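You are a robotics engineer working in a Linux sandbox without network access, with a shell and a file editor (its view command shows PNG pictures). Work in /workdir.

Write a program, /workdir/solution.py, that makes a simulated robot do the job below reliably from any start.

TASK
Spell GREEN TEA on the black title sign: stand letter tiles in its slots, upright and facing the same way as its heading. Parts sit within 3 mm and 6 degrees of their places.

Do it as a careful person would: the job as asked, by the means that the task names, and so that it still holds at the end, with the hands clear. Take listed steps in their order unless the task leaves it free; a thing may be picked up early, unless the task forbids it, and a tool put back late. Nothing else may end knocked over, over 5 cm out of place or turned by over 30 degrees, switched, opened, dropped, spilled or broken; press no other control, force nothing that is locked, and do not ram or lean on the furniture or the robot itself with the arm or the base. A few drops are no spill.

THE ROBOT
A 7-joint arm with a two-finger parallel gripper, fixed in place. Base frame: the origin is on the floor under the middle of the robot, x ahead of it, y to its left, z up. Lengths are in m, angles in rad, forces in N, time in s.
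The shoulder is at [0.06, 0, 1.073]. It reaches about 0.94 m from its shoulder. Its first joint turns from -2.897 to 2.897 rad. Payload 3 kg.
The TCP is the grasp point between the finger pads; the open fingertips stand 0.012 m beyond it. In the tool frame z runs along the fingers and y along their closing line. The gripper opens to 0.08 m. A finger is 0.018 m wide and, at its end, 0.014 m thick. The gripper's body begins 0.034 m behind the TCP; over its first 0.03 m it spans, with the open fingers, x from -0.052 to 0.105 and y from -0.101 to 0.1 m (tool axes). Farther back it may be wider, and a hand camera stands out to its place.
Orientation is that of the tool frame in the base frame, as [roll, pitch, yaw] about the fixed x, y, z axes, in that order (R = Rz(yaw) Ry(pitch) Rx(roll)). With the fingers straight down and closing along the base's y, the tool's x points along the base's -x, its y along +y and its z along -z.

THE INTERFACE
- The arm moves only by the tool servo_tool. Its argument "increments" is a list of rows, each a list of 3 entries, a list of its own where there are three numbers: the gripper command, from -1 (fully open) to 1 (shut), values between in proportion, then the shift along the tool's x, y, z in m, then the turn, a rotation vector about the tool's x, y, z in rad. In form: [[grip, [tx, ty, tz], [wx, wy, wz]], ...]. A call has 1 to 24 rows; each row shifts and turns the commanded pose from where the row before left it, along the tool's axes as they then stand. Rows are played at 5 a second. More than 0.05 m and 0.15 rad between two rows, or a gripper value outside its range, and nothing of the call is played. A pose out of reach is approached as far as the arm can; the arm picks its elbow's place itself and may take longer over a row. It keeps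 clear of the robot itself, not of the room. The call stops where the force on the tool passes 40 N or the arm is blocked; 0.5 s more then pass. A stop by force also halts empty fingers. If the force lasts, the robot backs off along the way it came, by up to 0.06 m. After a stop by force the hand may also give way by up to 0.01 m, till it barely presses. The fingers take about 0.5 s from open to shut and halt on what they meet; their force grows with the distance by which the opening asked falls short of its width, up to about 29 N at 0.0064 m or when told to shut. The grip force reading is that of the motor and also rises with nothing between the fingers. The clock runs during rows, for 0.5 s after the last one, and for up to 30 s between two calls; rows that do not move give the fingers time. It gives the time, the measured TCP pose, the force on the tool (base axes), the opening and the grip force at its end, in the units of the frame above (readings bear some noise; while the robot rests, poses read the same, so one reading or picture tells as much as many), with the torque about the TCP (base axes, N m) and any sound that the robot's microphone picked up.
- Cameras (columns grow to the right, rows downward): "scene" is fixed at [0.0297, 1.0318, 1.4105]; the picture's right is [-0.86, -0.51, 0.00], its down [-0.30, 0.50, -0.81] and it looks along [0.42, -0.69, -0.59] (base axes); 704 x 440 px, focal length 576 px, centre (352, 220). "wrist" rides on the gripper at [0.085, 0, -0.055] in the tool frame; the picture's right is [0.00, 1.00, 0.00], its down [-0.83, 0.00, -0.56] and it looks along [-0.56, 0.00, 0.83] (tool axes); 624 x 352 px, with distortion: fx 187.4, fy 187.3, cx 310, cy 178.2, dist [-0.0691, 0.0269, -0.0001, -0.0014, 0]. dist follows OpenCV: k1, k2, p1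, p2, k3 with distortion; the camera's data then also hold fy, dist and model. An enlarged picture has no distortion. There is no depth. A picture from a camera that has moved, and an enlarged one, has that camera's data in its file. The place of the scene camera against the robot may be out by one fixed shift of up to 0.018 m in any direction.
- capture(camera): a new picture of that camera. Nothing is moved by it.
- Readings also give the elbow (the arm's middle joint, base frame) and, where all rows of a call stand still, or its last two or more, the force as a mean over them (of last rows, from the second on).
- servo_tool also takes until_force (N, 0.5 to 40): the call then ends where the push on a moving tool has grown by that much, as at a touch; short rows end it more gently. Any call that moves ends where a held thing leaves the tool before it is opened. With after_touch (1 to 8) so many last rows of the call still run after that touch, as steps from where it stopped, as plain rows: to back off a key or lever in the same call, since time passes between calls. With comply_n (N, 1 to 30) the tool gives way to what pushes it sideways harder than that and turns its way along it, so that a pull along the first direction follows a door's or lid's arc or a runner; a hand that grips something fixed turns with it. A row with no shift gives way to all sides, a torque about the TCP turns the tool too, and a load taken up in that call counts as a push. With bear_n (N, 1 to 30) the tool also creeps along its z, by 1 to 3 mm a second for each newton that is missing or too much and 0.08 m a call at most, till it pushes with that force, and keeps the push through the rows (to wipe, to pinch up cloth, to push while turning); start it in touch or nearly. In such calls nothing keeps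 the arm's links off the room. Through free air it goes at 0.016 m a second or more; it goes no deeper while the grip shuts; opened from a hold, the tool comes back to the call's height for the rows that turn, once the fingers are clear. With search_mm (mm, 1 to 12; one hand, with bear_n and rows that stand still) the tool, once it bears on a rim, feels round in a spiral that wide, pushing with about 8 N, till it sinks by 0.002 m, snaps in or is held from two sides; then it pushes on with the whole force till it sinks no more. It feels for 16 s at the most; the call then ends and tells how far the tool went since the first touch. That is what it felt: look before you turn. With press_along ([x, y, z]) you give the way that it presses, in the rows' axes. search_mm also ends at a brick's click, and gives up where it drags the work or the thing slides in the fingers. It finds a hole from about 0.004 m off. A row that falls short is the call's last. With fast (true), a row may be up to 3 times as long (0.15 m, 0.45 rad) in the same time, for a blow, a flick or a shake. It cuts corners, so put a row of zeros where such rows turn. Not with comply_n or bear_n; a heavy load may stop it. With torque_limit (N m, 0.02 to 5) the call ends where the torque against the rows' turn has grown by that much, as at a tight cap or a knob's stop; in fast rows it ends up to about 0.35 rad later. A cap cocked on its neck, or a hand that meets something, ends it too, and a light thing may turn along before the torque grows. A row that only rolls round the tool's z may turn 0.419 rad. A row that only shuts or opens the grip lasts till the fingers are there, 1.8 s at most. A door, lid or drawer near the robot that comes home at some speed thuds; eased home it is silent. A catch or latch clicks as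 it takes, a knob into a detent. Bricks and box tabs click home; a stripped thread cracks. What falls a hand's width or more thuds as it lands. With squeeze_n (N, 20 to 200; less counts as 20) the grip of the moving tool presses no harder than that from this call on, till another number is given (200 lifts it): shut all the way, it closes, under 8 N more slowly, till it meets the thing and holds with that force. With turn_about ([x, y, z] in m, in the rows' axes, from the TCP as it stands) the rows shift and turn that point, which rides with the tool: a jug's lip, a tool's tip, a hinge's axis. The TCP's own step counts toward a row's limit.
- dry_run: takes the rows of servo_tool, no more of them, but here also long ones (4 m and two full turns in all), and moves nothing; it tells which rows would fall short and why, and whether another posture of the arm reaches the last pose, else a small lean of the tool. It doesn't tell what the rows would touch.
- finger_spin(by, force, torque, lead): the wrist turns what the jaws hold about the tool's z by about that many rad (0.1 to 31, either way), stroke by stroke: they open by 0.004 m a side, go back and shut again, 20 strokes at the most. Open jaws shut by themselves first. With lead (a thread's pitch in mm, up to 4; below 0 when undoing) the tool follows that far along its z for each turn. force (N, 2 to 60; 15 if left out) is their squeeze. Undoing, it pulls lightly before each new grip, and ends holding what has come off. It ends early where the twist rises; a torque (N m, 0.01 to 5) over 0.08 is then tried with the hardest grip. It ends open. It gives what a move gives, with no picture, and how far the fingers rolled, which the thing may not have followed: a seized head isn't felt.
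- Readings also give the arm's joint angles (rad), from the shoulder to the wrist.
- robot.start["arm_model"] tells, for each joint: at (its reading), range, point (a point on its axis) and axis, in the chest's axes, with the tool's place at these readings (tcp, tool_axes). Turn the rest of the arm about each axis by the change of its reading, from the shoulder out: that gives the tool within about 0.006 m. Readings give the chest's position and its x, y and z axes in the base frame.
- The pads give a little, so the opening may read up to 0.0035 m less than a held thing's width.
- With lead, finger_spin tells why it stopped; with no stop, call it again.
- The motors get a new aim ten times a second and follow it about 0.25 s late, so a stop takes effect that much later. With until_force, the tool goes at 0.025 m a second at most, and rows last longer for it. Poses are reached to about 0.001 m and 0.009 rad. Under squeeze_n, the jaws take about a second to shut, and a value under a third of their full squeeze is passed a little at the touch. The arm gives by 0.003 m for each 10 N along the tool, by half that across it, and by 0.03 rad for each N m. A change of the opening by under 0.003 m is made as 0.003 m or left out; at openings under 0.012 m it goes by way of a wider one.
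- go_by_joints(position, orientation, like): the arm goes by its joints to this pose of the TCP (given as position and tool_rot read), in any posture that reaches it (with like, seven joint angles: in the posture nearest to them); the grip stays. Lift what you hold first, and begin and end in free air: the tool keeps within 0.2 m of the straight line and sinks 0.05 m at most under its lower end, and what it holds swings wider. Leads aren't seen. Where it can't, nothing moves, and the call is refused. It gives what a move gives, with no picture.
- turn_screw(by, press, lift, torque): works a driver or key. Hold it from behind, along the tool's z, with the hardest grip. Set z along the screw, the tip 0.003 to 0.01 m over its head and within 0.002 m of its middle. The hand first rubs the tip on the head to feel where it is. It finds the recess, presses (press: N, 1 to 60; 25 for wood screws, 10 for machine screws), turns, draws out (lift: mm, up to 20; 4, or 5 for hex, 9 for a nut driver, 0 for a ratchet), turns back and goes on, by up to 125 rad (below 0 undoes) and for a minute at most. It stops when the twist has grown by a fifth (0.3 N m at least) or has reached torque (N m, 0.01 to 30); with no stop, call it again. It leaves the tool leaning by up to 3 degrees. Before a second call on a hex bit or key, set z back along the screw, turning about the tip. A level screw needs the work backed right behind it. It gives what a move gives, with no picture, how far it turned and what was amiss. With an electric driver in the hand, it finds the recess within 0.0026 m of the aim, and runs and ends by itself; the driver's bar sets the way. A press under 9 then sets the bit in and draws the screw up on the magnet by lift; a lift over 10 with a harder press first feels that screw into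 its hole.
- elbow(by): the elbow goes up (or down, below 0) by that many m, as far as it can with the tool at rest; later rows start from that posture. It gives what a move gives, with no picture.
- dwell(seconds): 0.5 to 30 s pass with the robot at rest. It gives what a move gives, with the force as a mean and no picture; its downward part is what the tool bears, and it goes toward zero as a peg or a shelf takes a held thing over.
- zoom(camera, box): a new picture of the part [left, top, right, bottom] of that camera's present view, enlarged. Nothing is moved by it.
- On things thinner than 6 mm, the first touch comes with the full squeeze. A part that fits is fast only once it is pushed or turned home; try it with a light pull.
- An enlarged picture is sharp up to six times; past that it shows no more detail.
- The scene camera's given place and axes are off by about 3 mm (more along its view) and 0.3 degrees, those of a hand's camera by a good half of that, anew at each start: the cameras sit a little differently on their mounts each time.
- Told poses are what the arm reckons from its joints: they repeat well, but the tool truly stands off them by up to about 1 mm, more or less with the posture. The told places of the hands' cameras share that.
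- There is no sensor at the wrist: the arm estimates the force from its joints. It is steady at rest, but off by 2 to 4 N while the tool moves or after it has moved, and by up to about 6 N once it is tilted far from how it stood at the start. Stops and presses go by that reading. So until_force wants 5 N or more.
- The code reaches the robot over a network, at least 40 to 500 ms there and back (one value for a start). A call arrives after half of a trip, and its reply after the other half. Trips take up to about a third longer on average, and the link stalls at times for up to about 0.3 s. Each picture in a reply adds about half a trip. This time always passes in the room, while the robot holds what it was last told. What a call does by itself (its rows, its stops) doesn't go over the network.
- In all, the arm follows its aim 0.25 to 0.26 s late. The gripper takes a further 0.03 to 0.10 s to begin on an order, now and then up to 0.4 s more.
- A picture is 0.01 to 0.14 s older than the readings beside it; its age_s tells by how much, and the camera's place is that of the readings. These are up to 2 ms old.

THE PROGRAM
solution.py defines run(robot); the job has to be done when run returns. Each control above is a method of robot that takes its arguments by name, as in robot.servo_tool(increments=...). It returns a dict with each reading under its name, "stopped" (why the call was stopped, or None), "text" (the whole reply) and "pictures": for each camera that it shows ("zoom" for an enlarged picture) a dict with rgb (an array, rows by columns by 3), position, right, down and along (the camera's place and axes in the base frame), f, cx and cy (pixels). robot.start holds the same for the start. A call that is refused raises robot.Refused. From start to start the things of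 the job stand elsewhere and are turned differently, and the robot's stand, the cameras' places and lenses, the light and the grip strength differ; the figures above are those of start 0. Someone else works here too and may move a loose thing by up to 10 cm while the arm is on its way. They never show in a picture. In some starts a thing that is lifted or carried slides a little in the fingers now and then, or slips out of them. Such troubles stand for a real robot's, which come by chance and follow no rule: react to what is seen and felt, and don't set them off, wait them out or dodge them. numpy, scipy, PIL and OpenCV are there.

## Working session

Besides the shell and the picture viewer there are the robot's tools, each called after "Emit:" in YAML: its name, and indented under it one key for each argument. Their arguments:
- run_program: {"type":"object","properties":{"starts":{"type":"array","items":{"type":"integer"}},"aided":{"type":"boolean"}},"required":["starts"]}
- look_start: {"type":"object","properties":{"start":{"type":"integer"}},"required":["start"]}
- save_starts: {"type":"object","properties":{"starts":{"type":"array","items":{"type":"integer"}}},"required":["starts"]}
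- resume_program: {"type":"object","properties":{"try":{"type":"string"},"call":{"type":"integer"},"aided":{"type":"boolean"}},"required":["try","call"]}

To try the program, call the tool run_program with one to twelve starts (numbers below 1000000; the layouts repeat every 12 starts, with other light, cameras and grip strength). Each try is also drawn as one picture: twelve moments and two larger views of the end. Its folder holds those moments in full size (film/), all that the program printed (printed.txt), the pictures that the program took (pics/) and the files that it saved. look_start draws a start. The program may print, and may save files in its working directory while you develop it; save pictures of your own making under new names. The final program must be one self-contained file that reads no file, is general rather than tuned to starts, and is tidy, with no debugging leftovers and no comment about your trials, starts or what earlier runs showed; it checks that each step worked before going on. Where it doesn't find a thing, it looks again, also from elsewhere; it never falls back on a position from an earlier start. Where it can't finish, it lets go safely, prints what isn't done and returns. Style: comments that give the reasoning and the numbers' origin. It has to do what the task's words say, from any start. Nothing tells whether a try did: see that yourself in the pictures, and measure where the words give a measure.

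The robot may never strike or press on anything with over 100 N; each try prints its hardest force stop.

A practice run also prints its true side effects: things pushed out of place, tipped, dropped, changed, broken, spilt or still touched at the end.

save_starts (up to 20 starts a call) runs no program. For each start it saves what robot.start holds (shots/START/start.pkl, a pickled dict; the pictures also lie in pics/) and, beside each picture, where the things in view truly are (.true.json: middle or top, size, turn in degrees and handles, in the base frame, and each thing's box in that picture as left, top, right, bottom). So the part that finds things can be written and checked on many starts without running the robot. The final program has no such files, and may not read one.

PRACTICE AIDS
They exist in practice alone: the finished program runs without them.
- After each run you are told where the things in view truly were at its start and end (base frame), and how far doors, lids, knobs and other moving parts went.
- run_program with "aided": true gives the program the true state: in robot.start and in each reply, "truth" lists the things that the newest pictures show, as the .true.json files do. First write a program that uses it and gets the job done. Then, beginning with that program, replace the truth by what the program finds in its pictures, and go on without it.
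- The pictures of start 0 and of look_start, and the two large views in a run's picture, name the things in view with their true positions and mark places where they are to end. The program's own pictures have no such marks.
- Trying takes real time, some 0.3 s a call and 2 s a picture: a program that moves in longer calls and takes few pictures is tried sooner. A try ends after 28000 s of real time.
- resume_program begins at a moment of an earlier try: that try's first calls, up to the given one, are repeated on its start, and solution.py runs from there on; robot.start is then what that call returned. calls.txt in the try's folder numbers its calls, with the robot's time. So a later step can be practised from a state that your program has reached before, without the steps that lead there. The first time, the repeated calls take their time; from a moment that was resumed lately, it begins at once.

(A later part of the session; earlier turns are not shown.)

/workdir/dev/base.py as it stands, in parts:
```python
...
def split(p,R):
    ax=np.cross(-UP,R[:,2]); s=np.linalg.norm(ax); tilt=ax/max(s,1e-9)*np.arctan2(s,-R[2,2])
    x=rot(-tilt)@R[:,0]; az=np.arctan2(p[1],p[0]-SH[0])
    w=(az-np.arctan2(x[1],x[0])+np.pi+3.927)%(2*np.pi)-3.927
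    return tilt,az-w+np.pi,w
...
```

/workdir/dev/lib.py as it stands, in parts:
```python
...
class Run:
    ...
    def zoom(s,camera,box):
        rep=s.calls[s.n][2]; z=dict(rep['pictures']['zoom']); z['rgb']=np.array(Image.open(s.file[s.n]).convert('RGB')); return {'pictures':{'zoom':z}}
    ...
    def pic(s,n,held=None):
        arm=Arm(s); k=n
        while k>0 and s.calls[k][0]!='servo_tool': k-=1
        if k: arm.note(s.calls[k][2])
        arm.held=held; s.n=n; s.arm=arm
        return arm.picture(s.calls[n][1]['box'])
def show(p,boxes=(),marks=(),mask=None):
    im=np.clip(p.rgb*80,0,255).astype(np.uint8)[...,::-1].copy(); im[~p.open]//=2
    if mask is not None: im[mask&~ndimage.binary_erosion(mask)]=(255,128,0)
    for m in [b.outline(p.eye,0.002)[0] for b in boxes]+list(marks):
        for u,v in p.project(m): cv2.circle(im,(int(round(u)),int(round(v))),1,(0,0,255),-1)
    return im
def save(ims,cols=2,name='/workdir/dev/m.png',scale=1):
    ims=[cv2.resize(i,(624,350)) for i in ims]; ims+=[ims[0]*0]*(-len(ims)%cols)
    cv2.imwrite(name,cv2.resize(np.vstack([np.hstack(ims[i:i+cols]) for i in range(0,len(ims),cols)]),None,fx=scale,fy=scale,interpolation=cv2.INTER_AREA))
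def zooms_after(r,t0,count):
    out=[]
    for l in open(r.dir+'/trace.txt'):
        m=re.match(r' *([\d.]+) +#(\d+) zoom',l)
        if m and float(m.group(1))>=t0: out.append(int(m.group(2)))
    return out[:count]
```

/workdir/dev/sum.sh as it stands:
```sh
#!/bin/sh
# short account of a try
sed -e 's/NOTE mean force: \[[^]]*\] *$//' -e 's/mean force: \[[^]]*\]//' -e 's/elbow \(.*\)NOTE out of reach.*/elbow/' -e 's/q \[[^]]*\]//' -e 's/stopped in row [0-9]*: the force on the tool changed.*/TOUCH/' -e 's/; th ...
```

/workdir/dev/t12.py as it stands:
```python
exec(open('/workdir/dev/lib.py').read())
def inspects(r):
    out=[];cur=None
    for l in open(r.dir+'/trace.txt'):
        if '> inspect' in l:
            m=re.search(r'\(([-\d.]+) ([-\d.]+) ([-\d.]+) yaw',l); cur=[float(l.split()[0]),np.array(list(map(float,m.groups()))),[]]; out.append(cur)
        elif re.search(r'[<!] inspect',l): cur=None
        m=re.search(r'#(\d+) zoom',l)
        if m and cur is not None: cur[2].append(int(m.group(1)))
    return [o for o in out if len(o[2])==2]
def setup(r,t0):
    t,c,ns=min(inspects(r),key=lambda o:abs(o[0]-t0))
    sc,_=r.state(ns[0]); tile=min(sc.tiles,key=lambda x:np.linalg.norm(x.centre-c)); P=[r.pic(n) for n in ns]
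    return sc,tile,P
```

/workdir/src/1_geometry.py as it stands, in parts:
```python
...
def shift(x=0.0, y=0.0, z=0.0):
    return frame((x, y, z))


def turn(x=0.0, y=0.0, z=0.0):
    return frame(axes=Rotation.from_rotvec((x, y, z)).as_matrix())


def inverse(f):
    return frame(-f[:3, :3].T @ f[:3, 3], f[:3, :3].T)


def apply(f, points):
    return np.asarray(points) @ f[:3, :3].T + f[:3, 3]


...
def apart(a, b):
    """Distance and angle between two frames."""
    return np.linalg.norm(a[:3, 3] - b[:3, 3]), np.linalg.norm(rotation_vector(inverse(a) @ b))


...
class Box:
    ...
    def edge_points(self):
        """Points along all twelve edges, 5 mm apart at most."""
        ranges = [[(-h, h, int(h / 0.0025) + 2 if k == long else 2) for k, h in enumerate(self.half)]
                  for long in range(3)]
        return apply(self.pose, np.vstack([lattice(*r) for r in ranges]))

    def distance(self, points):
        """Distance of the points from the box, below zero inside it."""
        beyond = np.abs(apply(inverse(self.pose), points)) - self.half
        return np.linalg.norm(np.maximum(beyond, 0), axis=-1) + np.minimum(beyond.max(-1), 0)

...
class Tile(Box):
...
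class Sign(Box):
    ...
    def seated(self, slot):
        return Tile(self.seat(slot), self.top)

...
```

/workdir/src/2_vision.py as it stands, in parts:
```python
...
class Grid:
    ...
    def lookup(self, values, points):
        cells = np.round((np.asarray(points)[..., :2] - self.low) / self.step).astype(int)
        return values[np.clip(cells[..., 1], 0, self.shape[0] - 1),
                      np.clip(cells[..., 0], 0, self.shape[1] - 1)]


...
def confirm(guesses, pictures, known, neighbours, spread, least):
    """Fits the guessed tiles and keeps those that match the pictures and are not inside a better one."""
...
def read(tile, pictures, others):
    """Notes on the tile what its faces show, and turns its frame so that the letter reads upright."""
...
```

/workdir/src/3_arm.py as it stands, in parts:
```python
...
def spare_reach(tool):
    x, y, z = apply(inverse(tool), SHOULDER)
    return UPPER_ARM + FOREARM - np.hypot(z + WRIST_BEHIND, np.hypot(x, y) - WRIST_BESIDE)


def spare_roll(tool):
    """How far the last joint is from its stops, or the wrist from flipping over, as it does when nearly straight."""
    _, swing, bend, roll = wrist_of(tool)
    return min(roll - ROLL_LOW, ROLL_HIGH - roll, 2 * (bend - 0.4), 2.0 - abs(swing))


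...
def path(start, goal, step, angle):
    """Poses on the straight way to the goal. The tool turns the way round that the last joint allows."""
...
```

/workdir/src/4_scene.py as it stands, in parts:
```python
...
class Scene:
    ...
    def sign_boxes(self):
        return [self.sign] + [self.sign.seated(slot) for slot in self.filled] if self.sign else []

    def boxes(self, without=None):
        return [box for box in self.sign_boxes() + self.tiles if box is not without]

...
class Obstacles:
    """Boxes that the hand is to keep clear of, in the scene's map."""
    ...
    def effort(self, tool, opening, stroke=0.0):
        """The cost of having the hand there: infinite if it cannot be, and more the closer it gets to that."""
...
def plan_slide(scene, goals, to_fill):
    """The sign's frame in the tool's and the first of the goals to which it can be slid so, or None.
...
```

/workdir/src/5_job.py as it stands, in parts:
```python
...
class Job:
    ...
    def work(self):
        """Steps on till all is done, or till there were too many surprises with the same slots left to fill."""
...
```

View /workdir/runs/018_start9/film.png

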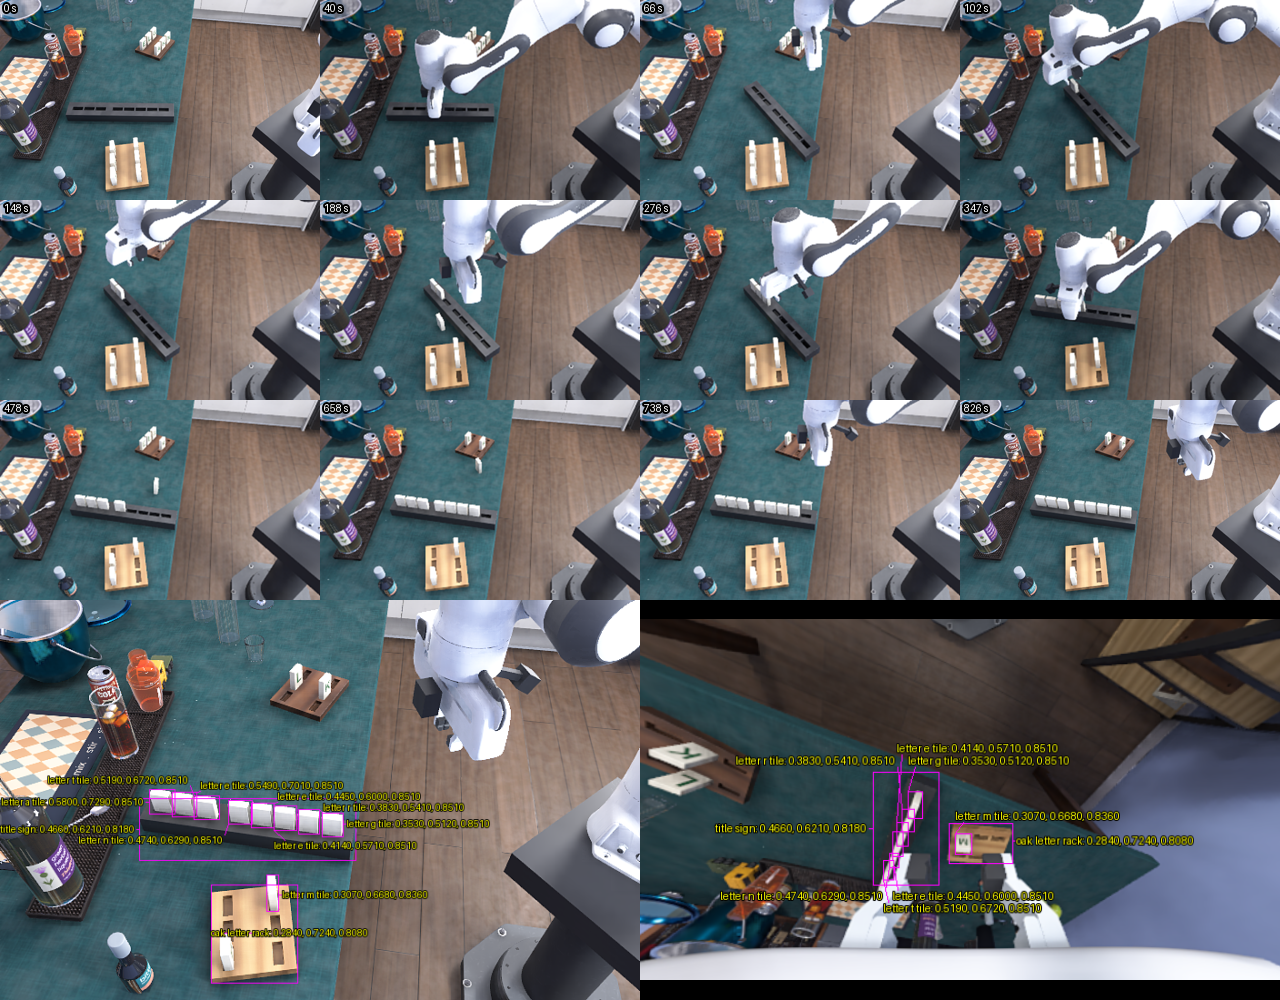

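```bash
cd /workdir && awk '$1>132 && $1<146' runs/018_start10/trace.txt | sed -e 's/NOTE mean force: \[[^]]*\] *$//; s/q \[[^]]*\]//' | grep -v zoom | cut -c1-160 | tail -9; grep -E '< (locate|measure)_sign' runs/018_start10/trace.txt | head -8 | cut -c1-90;  sh dev/sum.sh runs/018_start6 150 '|> inspect' | awk '$1>500' | head -14
cat > dev/a.py <<'E'
exec(open('/workdir/dev/t12.py').read())
r=Run('018_start6'); ims=[]
fails=[float(l.split()[0]) for l in open(r.dir+'/trace.txt') if '! inspect a tile' in l][:2]
for t0 in fails:
    t0=max(t for t,_,_ in inspects(r) if t<t0-0.1); sc,tile,P=setup(r,t0); nb=[o for o in sc.tiles if o is not tile]
    g=[Tile(tile.pose)]; confirm(g,P,sc.sign_boxes()+nb,[],[0.005]*3+[0.15]*3,0.75); print(t0,g[0].score,g[0].centre*1000,g[0].pose[2,:3],[b.distance(g[0].centre) for b in sc.sign_boxes()[:1]])
    ims+=[show(p,g,mask=p.tile) for p in P]
r=Run('018_start10')
for n in zooms_after(r,115,3)+zooms_after(r,150,5)[-1:]: ims.append(show(r.pic(n),[]))
save(ims,4,scale=0.7)
E
python dev/a.py
```

```text
 140.8       TRUTH title sign [0.533, 0.454, 0.818] -150.0 0
 140.8       TRUTH letter g tile [0.669, 0.532, 0.851] -151.0 0
 140.8       #78 19 [0.5377, 0.4567, 0.8415] F [-4.9, -3.0, -3.2] w 0.062  stopped in row 14: the force on the tool changed by as much as was asked; the command
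 142.6       #79 8 [0.5378, 0.4563, 0.8415] F [-4.6, -1.5, -2.0] w 0.062  stopped in row 5: the force on the tool changed by as much as was asked; the commanded
 143.9       #80 1 [0.538, 0.4553, 0.8417] F [-3.1, -2.2, -0.6] w 0.0759   
 145.4       #81 4 [0.5378, 0.4554, 0.8768] F [-1.6, -1.3, -1.8] w 0.0759   
 145.4 ! slide_sign the sign met something while it slid
 145.4 ! slide_back the sign met something while it slid
 145.4 > survey
  24.2 < locate_sign  (0.5350 0.4834 0.8147 yaw -142.6 tilt 0.0)set()
  38.7 < measure_sign  (0.5349 0.4822 0.8151 yaw -142.6 tilt 0.1)
  64.3 < locate_sign  (0.5366 0.4215 0.8159 yaw -159.7 tilt 0.1)set()
  98.6 < measure_sign  (0.5370 0.4212 0.8160 yaw -159.7 tilt 0.1)
 121.1 < locate_sign  (0.5366 0.4219 0.8157 yaw -159.7 tilt 0.1){0}
 128.3 < measure_sign  (0.5368 0.4206 0.8151 yaw -159.7 tilt 0.1)
 177.5 < locate_sign  (0.5356 0.4533 0.8145 yaw -150.2 tilt 0.1){0}
 200.3 < locate_sign  (0.5351 0.4526 0.8157 yaw -150.3 tilt 0.0){0}
 521.4 ! survey the arm was stopped on its way
 546.0 > stand_up Tile[T 0.99 (0.4547 0.4277 0.8180 yaw 53.9 tilt 90.0) up [ 1. -0.  0.] rim 0.800 sc 0.99]
 546.0 > inspect Tile[T 0.99 (0.4547 0.4277 0.8180 yaw 53.9 tilt 90.0) up [ 1. -0.  0.] rim 0.800 sc 0.99]
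 568.2 ! inspect a tile is not where it was
 594.2 > stand_up Tile[T 0.99 (0.4550 0.4276 0.8180 yaw 62.0 tilt 90.0) up [ 1. -0.  0.] rim 0.800 sc 1.00]
 594.2 > inspect Tile[T 0.99 (0.4550 0.4276 0.8180 yaw 62.0 tilt 90.0) up [ 1. -0.  0.] rim 0.800 sc 1.00]
 618.8 ! inspect a tile is not where it was
 647.1 ! survey the arm was stopped on its way
 671.9 > inspect Tile[M 0.84 (0.2518 0.5819 0.8361 yaw -33.7 tilt 0.0) up [-0. -0.  1.] rim 0.816 sc 1.00]
 693.3 > inspect Tile[N 0.87 (0.7076 0.1232 0.8360 yaw -20.2 tilt 0.0) up [ 0. -0.  1.] rim 0.816 sc 1.00]
 700.3 > inspect Tile[G 0.90 (0.7342 0.1942 0.8351 yaw -19.8 tilt 0.0) up [-0. -0.  1.] rim 0.816 sc 1.00]
 709.7 > inspect Tile[E 0.91 (0.2952 0.6446 0.8350 yaw -37.1 tilt 0.0) up [ 0. -0.  1.] rim 0.816 sc 1.00]
 719.6 > inspect Tile[R 0.92 (0.2562 0.6706 0.8358 yaw -34.8 tilt 0.0) up [-0. -0.  1.] rim 0.816 sc 0.98]
 723.8 > inspect Tile[L 0.93 (0.6460 0.2270 0.8351 yaw -19.4 tilt 0.0) up [-0. -0.  1.] rim 0.816 sc 1.00]
471.1 0.47381567121833884 [454.5  429.64 817.02] [1.   0.02 0.  ] [np.float64(0.028666538496163768)]
546.0 0.47688247055135746 [454.49 429.89 816.98] [1.   0.02 0.  ] [np.float64(0.028167201468343422)]
```

View /workdir/dev/m.png

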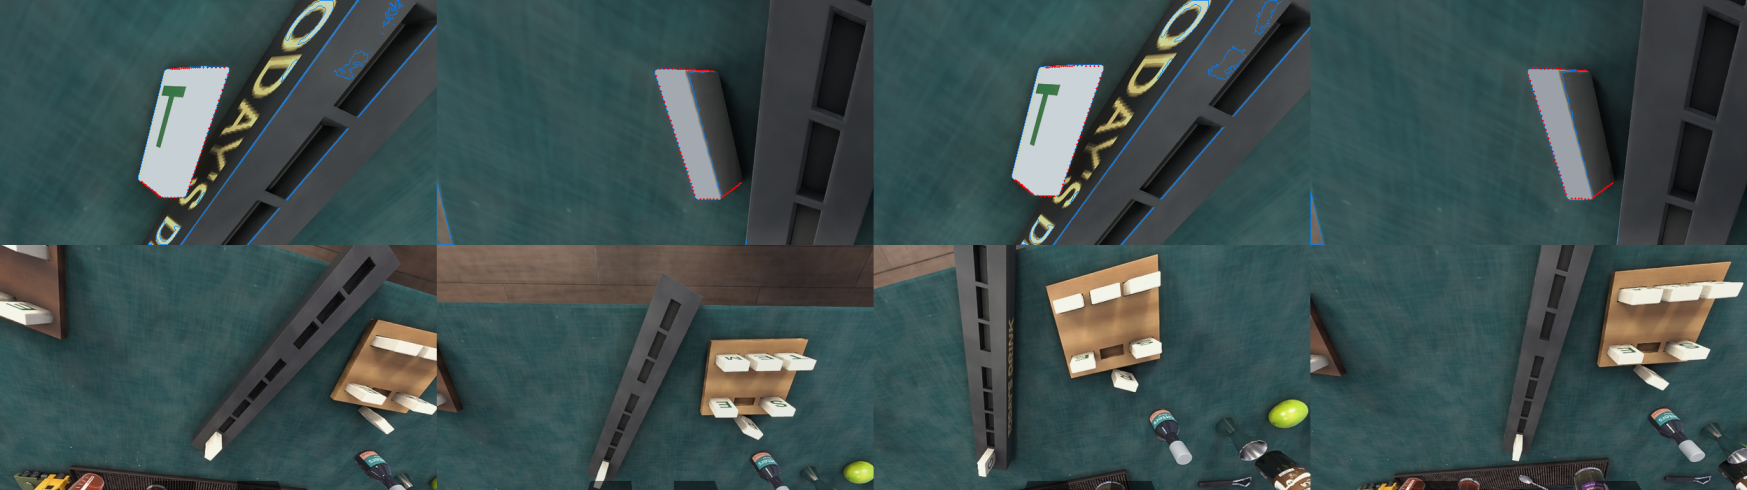

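```bash
cd /workdir && awk '($1>38 && $1<60) || ($1>128 && $1<141) || ($1>207 && $1<232)' runs/018_start10/trace.txt | sed -e 's/NOTE mean force: \[[^]]*\] *$//; s/stopped in row \([0-9]*\).*/STOP \1/' | grep -vE 'zoom|TRUTH letter [^g]|dry|fit' | cut -c1-150 | head -40; python - <<'E'
exec(open('/workdir/dev/lib.py').read())
r=Run('018_start10')
for n in (77,78,79):
    f,kw,rep=r.calls[n]; print(n,rep['tool_rot'],rep['wrist_torque'],rep['gripper_force'],len(kw['increments']))
E
```

```text
  38.7       #21 6 [0.5622, 0.4474, 0.9485] F [-2.5, -1.8, -1.0] w 0.0801 q [0.6, 0.5, 0.14, 1.69, -0.09, 0.95, 0.13]  
  38.7 < measure_sign  (0.5349 0.4822 0.8151 yaw -142.6 tilt 0.1)
  40.5       #24 1 [0.5621, 0.4475, 0.9485] F [-2.7, -2.1, -1.0] w 0.0801 q [0.6, 0.5, 0.14, 1.69, -0.09, 0.95, 0.13]  
  42.7       #25 7 [0.5351, 0.4814, 0.8694] F [-2.2, 0.3, -0.7] w 0.0801 q [0.69, 0.63, 0.12, 1.7, -0.1, 0.81, 0.2]  
  45.4       #26 9 [0.5347, 0.4818, 0.834] F [-2.0, -1.3, 1.6] w 0.0801 q [0.69, 0.7, 0.11, 1.7, -0.11, 0.76, 0.2]  
  47.1       #27 1 [0.534, 0.4827, 0.8343] F [-4.8, 0.3, -0.2] w 0.062 q [0.69, 0.7, 0.12, 1.7, -0.11, 0.76, 0.2]  
  51.5       TRUTH title sign [0.534, 0.423, 0.822] -160.0 0
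  51.5       #28 18 [0.5353, 0.4232, 0.8387] F [-1.6, -0.5, -13.4] w 0.062 q [0.67, 0.58, 0.06, 1.88, -0.05, 0.68, 0.4]  
  53.4       TRUTH title sign [0.534, 0.422, 0.818] -160.0 0
  53.4       #29 8 [0.5353, 0.423, 0.8343] F [-2.3, -1.6, -8.3] w 0.062 q [0.67, 0.59, 0.06, 1.88, -0.05, 0.67, 0.4] STOP 6
  54.6       #30 1 [0.5354, 0.4232, 0.8346] F [-3.1, -1.4, -0.4] w 0.0759 q [0.67, 0.59, 0.06, 1.88, -0.05, 0.67, 0.4]  
  56.1       #31 4 [0.5348, 0.4229, 0.869] F [-3.1, -1.2, -1.2] w 0.0759 q [0.67, 0.52, 0.06, 1.88, -0.04, 0.74, 0.4]  
  56.1 > look_around [0.53530269 0.42299274 0.8153    ]
  59.0       #32 10 [0.4289, 0.4929, 1.1] F [-2.0, -0.8, -1.9] w 0.0759 q [0.76, 0.19, 0.18, 1.75, -0.04, 1.2, 0.42]  
 128.3       #71 6 [0.5527, 0.3798, 0.95] F [-3.7, -1.0, 0.2] w 0.0279 q [0.66, 0.35, -0.0, 1.92, 0.0, 0.87, 0.3]  
 128.3 < measure_sign  (0.5368 0.4206 0.8151 yaw -159.7 tilt 0.1)
 130.6       #74 1 [0.5527, 0.3798, 0.95] F [-3.8, -0.7, 0.4] w 0.0799 q [0.66, 0.35, -0.0, 1.92, 0.0, 0.87, 0.3]  
 132.9       #75 7 [0.5369, 0.4208, 0.8698] F [-4.2, -0.6, -1.4] w 0.0799 q [0.7, 0.52, 0.02, 1.88, -0.02, 0.74, 0.38]  
 135.4       #76 9 [0.5368, 0.4206, 0.8346] F [0.2, -0.8, 1.2] w 0.0799 q [0.7, 0.59, 0.02, 1.88, -0.02, 0.68, 0.38]  
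 137.3       #77 1 [0.5365, 0.4215, 0.8345] F [-2.4, -2.0, 1.5] w 0.062 q [0.7, 0.59, 0.02, 1.88, -0.02, 0.68, 0.38]  
 140.8       TRUTH title sign [0.533, 0.454, 0.818] -150.0 0
 140.8       TRUTH letter g tile [0.669, 0.532, 0.851] -151.0 0
 140.8       #78 19 [0.5377, 0.4567, 0.8415] F [-4.9, -3.0, -3.2] w 0.062 q [0.7, 0.64, 0.06, 1.77, -0.05, 0.74, 0.27] STOP 14
 207.5       #113 6 [0.5591, 0.4134, 0.9492] F [-2.2, -1.6, -1.0] w 0.0759 q [0.61, 0.43, 0.09, 1.8, -0.04, 0.92, 0.21]  
 207.5 < measure_sign  (0.5353 0.4516 0.8159 yaw -150.2 tilt 0.1)
 209.6       #116 1 [0.559, 0.4135, 0.9491] F [-2.1, -1.5, -0.9] w 0.0801 q [0.61, 0.43, 0.09, 1.8, -0.05, 0.92, 0.21]  
 211.7       #117 7 [0.5366, 0.4516, 0.8691] F [-1.6, -1.4, -0.2] w 0.0801 q [0.67, 0.58, 0.1, 1.78, -0.08, 0.78, 0.29]  
 214.1       #118 8 [0.5364, 0.4517, 0.8343] F [-3.4, -0.2, -0.4] w 0.0801 q [0.67, 0.64, 0.1, 1.78, -0.09, 0.73, 0.3]  
 215.8       TRUTH title sign [0.534, 0.451, 0.818] -150.0 0
 215.8       TRUTH letter g tile [0.67, 0.529, 0.851] -150.0 0
 215.8       #119 1 [0.5356, 0.4522, 0.8344] F [-4.1, -1.8, -1.2] w 0.062 q [0.67, 0.64, 0.1, 1.78, -0.09, 0.72, 0.29]  
 218.6       TRUTH title sign [0.534, 0.481, 0.82] -143.0 0
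 218.6       TRUTH letter g tile [0.659, 0.575, 0.853] -143.0 0
 218.6       #120 10 [0.5356, 0.482, 0.836] F [-2.1, -1.2, -14.1] w 0.062 q [0.68, 0.7, 0.12, 1.68, -0.11, 0.78, 0.21]  
 220.9       #121 8 [0.5363, 0.4823, 0.8345] F [-3.3, -0.7, -0.7] w 0.062 q [0.68, 0.7, 0.12, 1.68, -0.11, 0.77, 0.21] STOP 7
 222.1       #122 1 [0.5363, 0.4824, 0.8346] F [-4.2, -0.9, 0.4] w 0.0759 q [0.68, 0.7, 0.12, 1.68, -0.11, 0.77, 0.21]  
 223.6       #123 4 [0.536, 0.4822, 0.8697] F [-3.2, -0.8, -0.6] w 0.0759 q [0.68, 0.64, 0.13, 1.69, -0.11, 0.83, 0.21]  
 223.6 > look_around [0.53624775 0.48227459 0.81550009]
 226.6       #124 11 [0.606, 0.3662, 1.0998] F [-1.8, -2.6, -2.0] w 0.0759 q [0.45, 0.33, 0.16, 1.56, -0.05, 1.26, -0.37]  
 229.2       #126 7 [0.459, 0.4031, 1.0995] F [-2.9, -1.4, 1.0] w 0.0759 q [0.56, 0.04, 0.24, 1.95, -0.01, 1.15, 0.0]  
77 [3.142, -0.002, -2.784] [0.54, 0.6, -0.19] 23.3 1
78 [3.14, -0.002, -2.617] [0.81, -0.03, -0.15] 22.0 19
79 [3.14, -0.002, -2.618] [0.47, -0.2, -0.09] 22.5 8
```

```bash
cd /workdir && cat > dev/replay.py <<'E'
exec(open('/workdir/dev/lib.py').read())
class Done(BaseException): pass
class Replay:
    """gives the logged replies in order, up to call `last`"""
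    Refused=KeyError
    def __init__(s,name,last): s.r=Run(name); s.start=s.r.start; s.n=0; s.last=last
    def __getattr__(s,name):
        def call(**kw):
            s.n+=1
            if s.n>s.last: raise Done()
            f,k,rep=s.r.calls[s.n]
            if f!=name: print('diverged',s.n,f,name); raise Done()
            if f=='zoom': s.r.n=s.n; return s.r.zoom(**kw)
            return rep
        return call
def replay(name,t0):
    r=Run(name); last=max(int(m.group(2)) for m in (re.match(r' *([\d.]+) +#(\d+) ',l) for l in open(r.dir+'/trace.txt')) if m and float(m.group(1))<=t0)
    j=Job(Replay(name,last))
    try: j.work()
    except Done: pass
    return j
E
cat > dev/a.py <<'E'
exec(open('/workdir/dev/replay.py').read())
j=replay('018_start9',266.6); sc=j.scene
rim = Sign(np.eye(4)).edge_points(); rim = rim[rim[:, 2] > 0]
way = path(j.home @ turn(x=np.pi), sc.sign.pose @ turn(x=np.pi), 0.01, 0.05)
print([(round(1000*float(sc.grid.lookup(sc.room,apply(p,rim)).min())),round(1000*float(min(t.distance(apply(p,rim)).min() for t in sc.tiles)))) for p in [j.home]+[p@turn(x=np.pi) for p in way]])
p=plan_slide(sc,[j.home]+[p@turn(x=np.pi) for p in way],[]); h=inverse(p[0]); print(h[:3,3],h[0,0],apart(p[1],j.home))
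loose=Obstacles(sc,sc.tiles); on=Obstacles(sc,[sc.sign.seated(s) for s in sc.filled])
for x in np.linspace(-0.18,0.18,19):
    print('%.2f'%x,[(round(float(spare_roll(sc.sign.pose@h)),2),round(float(on.effort(sc.sign.pose@h,0.08)),2),round(float(loose.effort(sc.sign.pose@h,0.08)),2),round(float(spare_reach(j.home@h)),3),round(float(spare_roll(j.home@h)),2),round(float(loose.effort(j.home@h,0.08)),2)) for h in [shift(x,0,0.019)@turn(x=np.pi)@turn(z=f) for f in (0,np.pi)]]) if -0.11<x<0.03 else 0
E
python dev/a.py
```

```text
Looking again: the tile slipped out of the fingers.
[(11, 109), (7, 105), (5, 100), (0, 95), (0, 90), (0, 85), (0, 81), (0, 76), (0, 72), (0, 68), (0, 64), (0, 60), (0, 56), (0, 52), (0, 49), (0, 45), (0, 42), (5, 39), (10, 36)]
[-0.02  0.    0.02] -1.0 (np.float64(0.011526005452128691), np.float64(0.14814364641461292))
-0.10 [(0.57, 0.4, 1.16, 0.152, 0.58, 0.0), (0.57, 0.43, 1.19, 0.152, 0.62, 0.3)]
-0.08 [(0.61, 0.28, 0.75, 0.132, 0.58, 0.01), (0.61, 0.43, 0.89, 0.132, 0.7, 0.14)]
-0.06 [(0.64, 0.18, 0.62, 0.112, 0.57, 0.0), (0.64, 0.4, 0.84, 0.112, 0.79, 0.02)]
-0.04 [(0.69, inf, 0.09, 0.092, 0.57, 0.0), (0.69, 0.34, 0.34, 0.092, 0.89, 0.0)]
-0.02 [(0.73, inf, 0.04, 0.072, 0.57, 0.01), (0.73, 0.24, 0.24, 0.072, 1.0, 0.0)]
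0.00 [(0.78, inf, 0.03, 0.052, 0.57, 0.0), (0.78, inf, 0.16, 0.052, 1.13, 0.01)]
0.02 [(0.83, inf, 0.01, 0.032, 0.57, 0.0), (0.83, inf, 0.08, 0.032, 1.28, 0.0)]
```

```bash
cd /workdir && cat > dev/a.py <<'E'
exec(open('/workdir/dev/replay.py').read())
maps=[]; _ts=Job.take_stock
def ts(self,*a):
    _ts(self,*a); sc=self.scene; im=np.dstack([(sc.bare*120+(sc.room>0)*100).astype(np.uint8)]*3); im=cv2.resize(im,None,fx=3,fy=3,interpolation=0)
    for b in sc.boxes()+([Sign(self.home)] if self.home is not None else []):
        for q in b.edge_points(): cv2.circle(im,tuple(((q[:2]-sc.grid.low)/0.005*3+1).astype(int)),0,(0,0,255),-1)
    maps.append(im[630:1200,660:1200][::-1]); maps.append(a[0])
Job.take_stock=ts
j=replay('018_start9',266.6)
cv2.imwrite('dev/m.png',np.vstack([np.hstack(maps[::2]),cv2.resize(np.hstack([show(p) for p in maps[-1]]),(540*len(maps[::2]),304))]))
E
python dev/a.py
```

```text
Looking again: the tile slipped out of the fingers.
```

View /workdir/dev/m.png

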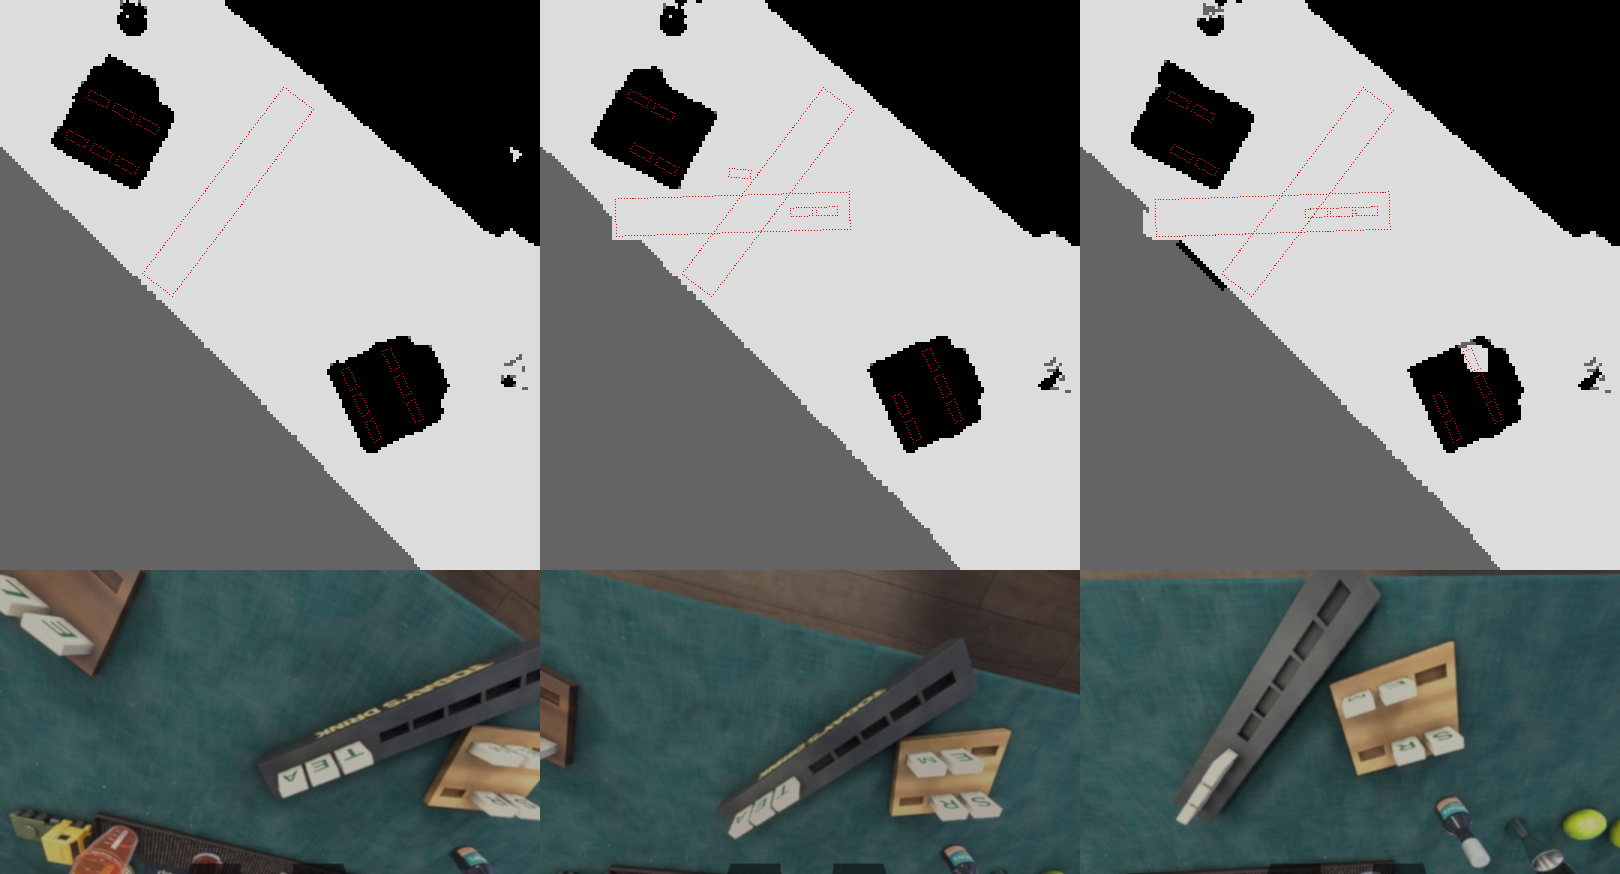

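```bash
cd /workdir && cat build.sh && wc -l src/* && cat src/1_geometry.py
```

```text
#!/bin/sh
cd /workdir
if [ "$1" = final ]; then cat src/[1-9]_*.py > solution.py; else cat src/[1-9]_*.py dev/tail.py > solution.py; fi
if [ "$1" = drop ]; then sed -i "s/^DROP=0.0;/DROP=$2;/" solution.py; fi
python -c "import ast;ast.parse(open('solution.py').read())" && wc -l solution.py
python dev/lint.py
  219 src/1_geometry.py
  473 src/2_vision.py
  231 src/3_arm.py
  347 src/4_scene.py
  475 src/5_job.py
 1745 total
"""Spell GREEN TEA with letter tiles in the slots of the title sign.

The wrist camera surveys the counter and finds the sign and the tiles by fitting
boxes to their outlines. Each tile is read, taken by its faces and measured in
the hand. Its slot is measured with the same camera from the same side, so the
error of the camera's mount drops out, as it must with 0.5 mm of play a side.
For slots beyond the arm's reach the sign is slid nearer, and back afterwards.

Lengths are in m, angles in rad, forces in N. Frames are 4 x 4 matrices. A tile
and the sign have x to the reader's right, y away from the reader and z up.
"""
import collections
import itertools
import string

import cv2
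import numpy as np
from scipy import ndimage
from scipy.spatial.transform import Rotation

WORD = "GREENTEA"

# Measured sizes of the things.
COUNTER_Z = 0.800
TILE_HALF = np.array([0.018, 0.007, 0.029])
TILE_ROUNDING = 0.0015
RACK_FLOOR, RACK_TOP = 0.007, 0.016                # above the counter
SIGN_HALF = np.array([0.195, 0.031, 0.018])
SLOT_HALF = np.array([0.0185, 0.00755])
SLOT_DEPTH = 0.014
# Five slots and three, 42 mm apart and 20 mm more between the words. Seen from
# the heading the five are on the left, so this pattern also tells the front.
SLOT_X = np.array([-0.157, -0.115, -0.073, -0.031, 0.011, 0.073, 0.115, 0.157])

UP = np.array([0.0, 0.0, 1.0])
SIGNS = np.array(list(itertools.product((-1, 1), repeat=3)))


# ---------------------------------------------------------------- geometry

def frame(position=(0, 0, 0), axes=np.eye(3)):
    result = np.eye(4)
    result[:3, :3], result[:3, 3] = axes, position
    return result


def shift(x=0.0, y=0.0, z=0.0):
    return frame((x, y, z))


def turn(x=0.0, y=0.0, z=0.0):
    return frame(axes=Rotation.from_rotvec((x, y, z)).as_matrix())


def inverse(f):
    return frame(-f[:3, :3].T @ f[:3, 3], f[:3, :3].T)


def apply(f, points):
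    return np.asarray(points) @ f[:3, :3].T + f[:3, 3]


def rotation_vector(f):
    return Rotation.from_matrix(f[:3, :3]).as_rotvec()


def yaw_of(f):
    return np.arctan2(f[1, 0], f[0, 0])


def standing(x, y, z, yaw):
    return shift(x, y, z) @ turn(z=yaw)


def apart(a, b):
    """Distance and angle between two frames."""
    return np.linalg.norm(a[:3, 3] - b[:3, 3]), np.linalg.norm(rotation_vector(inverse(a) @ b))


def unit(v):
    return v / np.maximum(np.linalg.norm(v, axis=-1, keepdims=True), 1e-12)


def lattice(*ranges):
    """All points of a grid; each range is (first, last, count)."""
    axes = np.meshgrid(*[np.linspace(*r) for r in ranges], indexing="ij")
    return np.stack(axes, -1).reshape(-1, len(ranges))


def crossing(half, start, ray):
    """How far along the rays a box about the origin is entered and left; a ray that misses it leaves first."""
    ray = np.where(np.abs(ray) < 1e-9, 1e-9, ray)
    a, b = (-half - start) / ray, (half - start) / ray
    return np.minimum(a, b).max(-1), np.maximum(a, b).min(-1)


class Box:
    """A cuboid with rounded edges, hidden below the height of its seat's rim."""

    def __init__(self, pose, half, rounding=0.0, rim=-np.inf):
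        self.pose, self.half, self.rounding, self.rim = pose, half, rounding, rim

    @property
    def centre(self):
        return self.pose[:3, 3]

    def corners(self, margin=0.0):
        points = apply(self.pose, SIGNS * (self.half + margin))
        points[:, 2] = np.maximum(points[:, 2], self.rim)
        return points

    def edge_points(self):
        """Points along all twelve edges, 5 mm apart at most."""
        ranges = [[(-h, h, int(h / 0.0025) + 2 if k == long else 2) for k, h in enumerate(self.half)]
                  for long in range(3)]
        return apply(self.pose, np.vstack([lattice(*r) for r in ranges]))

    def distance(self, points):
        """Distance of the points from the box, below zero inside it."""
        beyond = np.abs(apply(inverse(self.pose), points)) - self.half
        return np.linalg.norm(np.maximum(beyond, 0), axis=-1) + np.minimum(beyond.max(-1), 0)

    def hides(self, points, eye, margin=0.001):
        """Which of the points have the box between them and the eye."""
        back = inverse(self.pose)
        start = apply(back, eye)
        enter, leave = crossing(self.half + margin, start, apply(back, points) - start)
        return (enter < leave) & (enter < 1) & (leave > 0)

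    def outline(self, eye, spacing):
        """Points of the silhouette seen from the eye, with outward and lengthwise directions."""
        inner, axes = self.half - self.rounding, self.pose[:3, :3]
        parts = []
        for k, si, sj in itertools.product(range(3), (-1, 1), (-1, 1)):
            first, second = si * axes[:, (k + 1) % 3], sj * axes[:, (k + 2) % 3]
            middle = self.centre + first * inner[(k + 1) % 3] + second * inner[(k + 2) % 3]
            if (first @ (eye - middle) > 0) != (second @ (eye - middle) > 0):
                parts.append(edge_marks(middle, axes[:, k], inner[k], first + second, eye, spacing))
        points, outward, along = (np.concatenate(p) for p in zip(*parts))
        points = points + self.rounding * outward
        shown = points[:, 2] > self.rim + 0.002
        return points[shown], outward[shown], along[shown]


def edge_marks(middle, along, half_length, side, eye, spacing):
    """Points on an edge, clear of its ends, with the direction across it as the eye sees it."""
    reach = half_length - 0.001
    points = middle + np.linspace(-reach, reach, int(2 * reach / spacing) + 2)[:, None] * along
    across = unit(np.cross(along, eye - middle))
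    across = across if across @ side > 0 else -across
    return points, np.tile(across, (len(points), 1)), np.tile(along, (len(points), 1))


class Tile(Box):
    def __init__(self, pose, rim=COUNTER_Z):
        super().__init__(pose, TILE_HALF, TILE_ROUNDING, rim)
        self.letter = None      # once it is read, the letter is on the -y face, top towards +z
        self.match = 0.0        # how well the letter matched its pattern
        self.score = 0.0        # how well the box matched the pictures
        self.looks = 0          # how often it was looked at closely since it was last set down
        self.fresh = False      # whether its frame comes from such a look
        self.moves = 0          # how often it was set down
        self.drawn = False      # whether its rack has been drawn nearer

    @property
    def lean(self):
        """Its angle from upright. Till it is read, either end may be its top."""
        return np.arccos(np.clip(self.pose[2, 2] if self.letter else abs(self.pose[2, 2]), -1, 1))

    @property
    def racked(self):
        return self.rim == COUNTER_Z + RACK_TOP

    @property
    def down(self):
        """The tile's own direction, along one of its axes, that points down most."""
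        k = np.abs(self.pose[2, :3]).argmax()
        return -np.sign(self.pose[2, k]) * np.eye(3)[k]

    def settle(self):
        """Sets a tile that lies about level onto what is under it: the camera tells its height less well."""
        down, height = self.pose[:3, :3] @ self.down, np.abs(self.down) @ TILE_HALF
        if down[2] < -np.cos(0.12) and not self.down[2]:
            for level in COUNTER_Z + np.array([0.0, RACK_TOP, 2 * SIGN_HALF[2]]):
                if abs(self.centre[2] - height - level) < 0.007:
                    levelled = turn(*np.cross(down, -UP)) @ frame(axes=self.pose[:3, :3])
                    self.pose = shift(*self.centre[:2], level + height) @ levelled

    def succeed(self, old):
        """Takes over what was known of this tile. A box looks the same after a half turn about any axis."""
        turns = [np.eye(4)] + [turn(*np.pi * axis) for axis in np.eye(3)]
        self.pose = min((self.pose @ t for t in turns), key=lambda pose: apart(pose, old.pose)[1])
        self.letter, self.match, self.looks = old.letter, old.match, old.looks
        self.moves, self.drawn = old.moves, old.drawn


class Sign(Box):
    def __init__(self, pose):
        super().__init__(pose, SIGN_HALF)

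    @property
    def top(self):
        return self.centre[2] + SIGN_HALF[2]

    def seat(self, slot):
        """The frame of a tile that stands on the floor of this slot."""
        return self.pose @ shift(SLOT_X[slot], 0, SIGN_HALF[2] - SLOT_DEPTH + TILE_HALF[2])

    def seated(self, slot):
        return Tile(self.seat(slot), self.top)

    def slot_rims(self, slots, eye, spacing):
        """Points on the slots' rims, with the direction into the slot and along the rim."""
        axes, parts = self.pose[:3, :3], []
        for slot, k, side in itertools.product(slots, (0, 1), (-1, 1)):
            middle = apply(self.pose, (SLOT_X[slot], 0, SIGN_HALF[2])) + side * SLOT_HALF[k] * axes[:, k]
            parts.append(edge_marks(middle, axes[:, 1 - k], SLOT_HALF[1 - k] - 0.001,
                                    -side * axes[:, k], eye, spacing))
        return tuple(np.concatenate(p) for p in zip(*parts))
```

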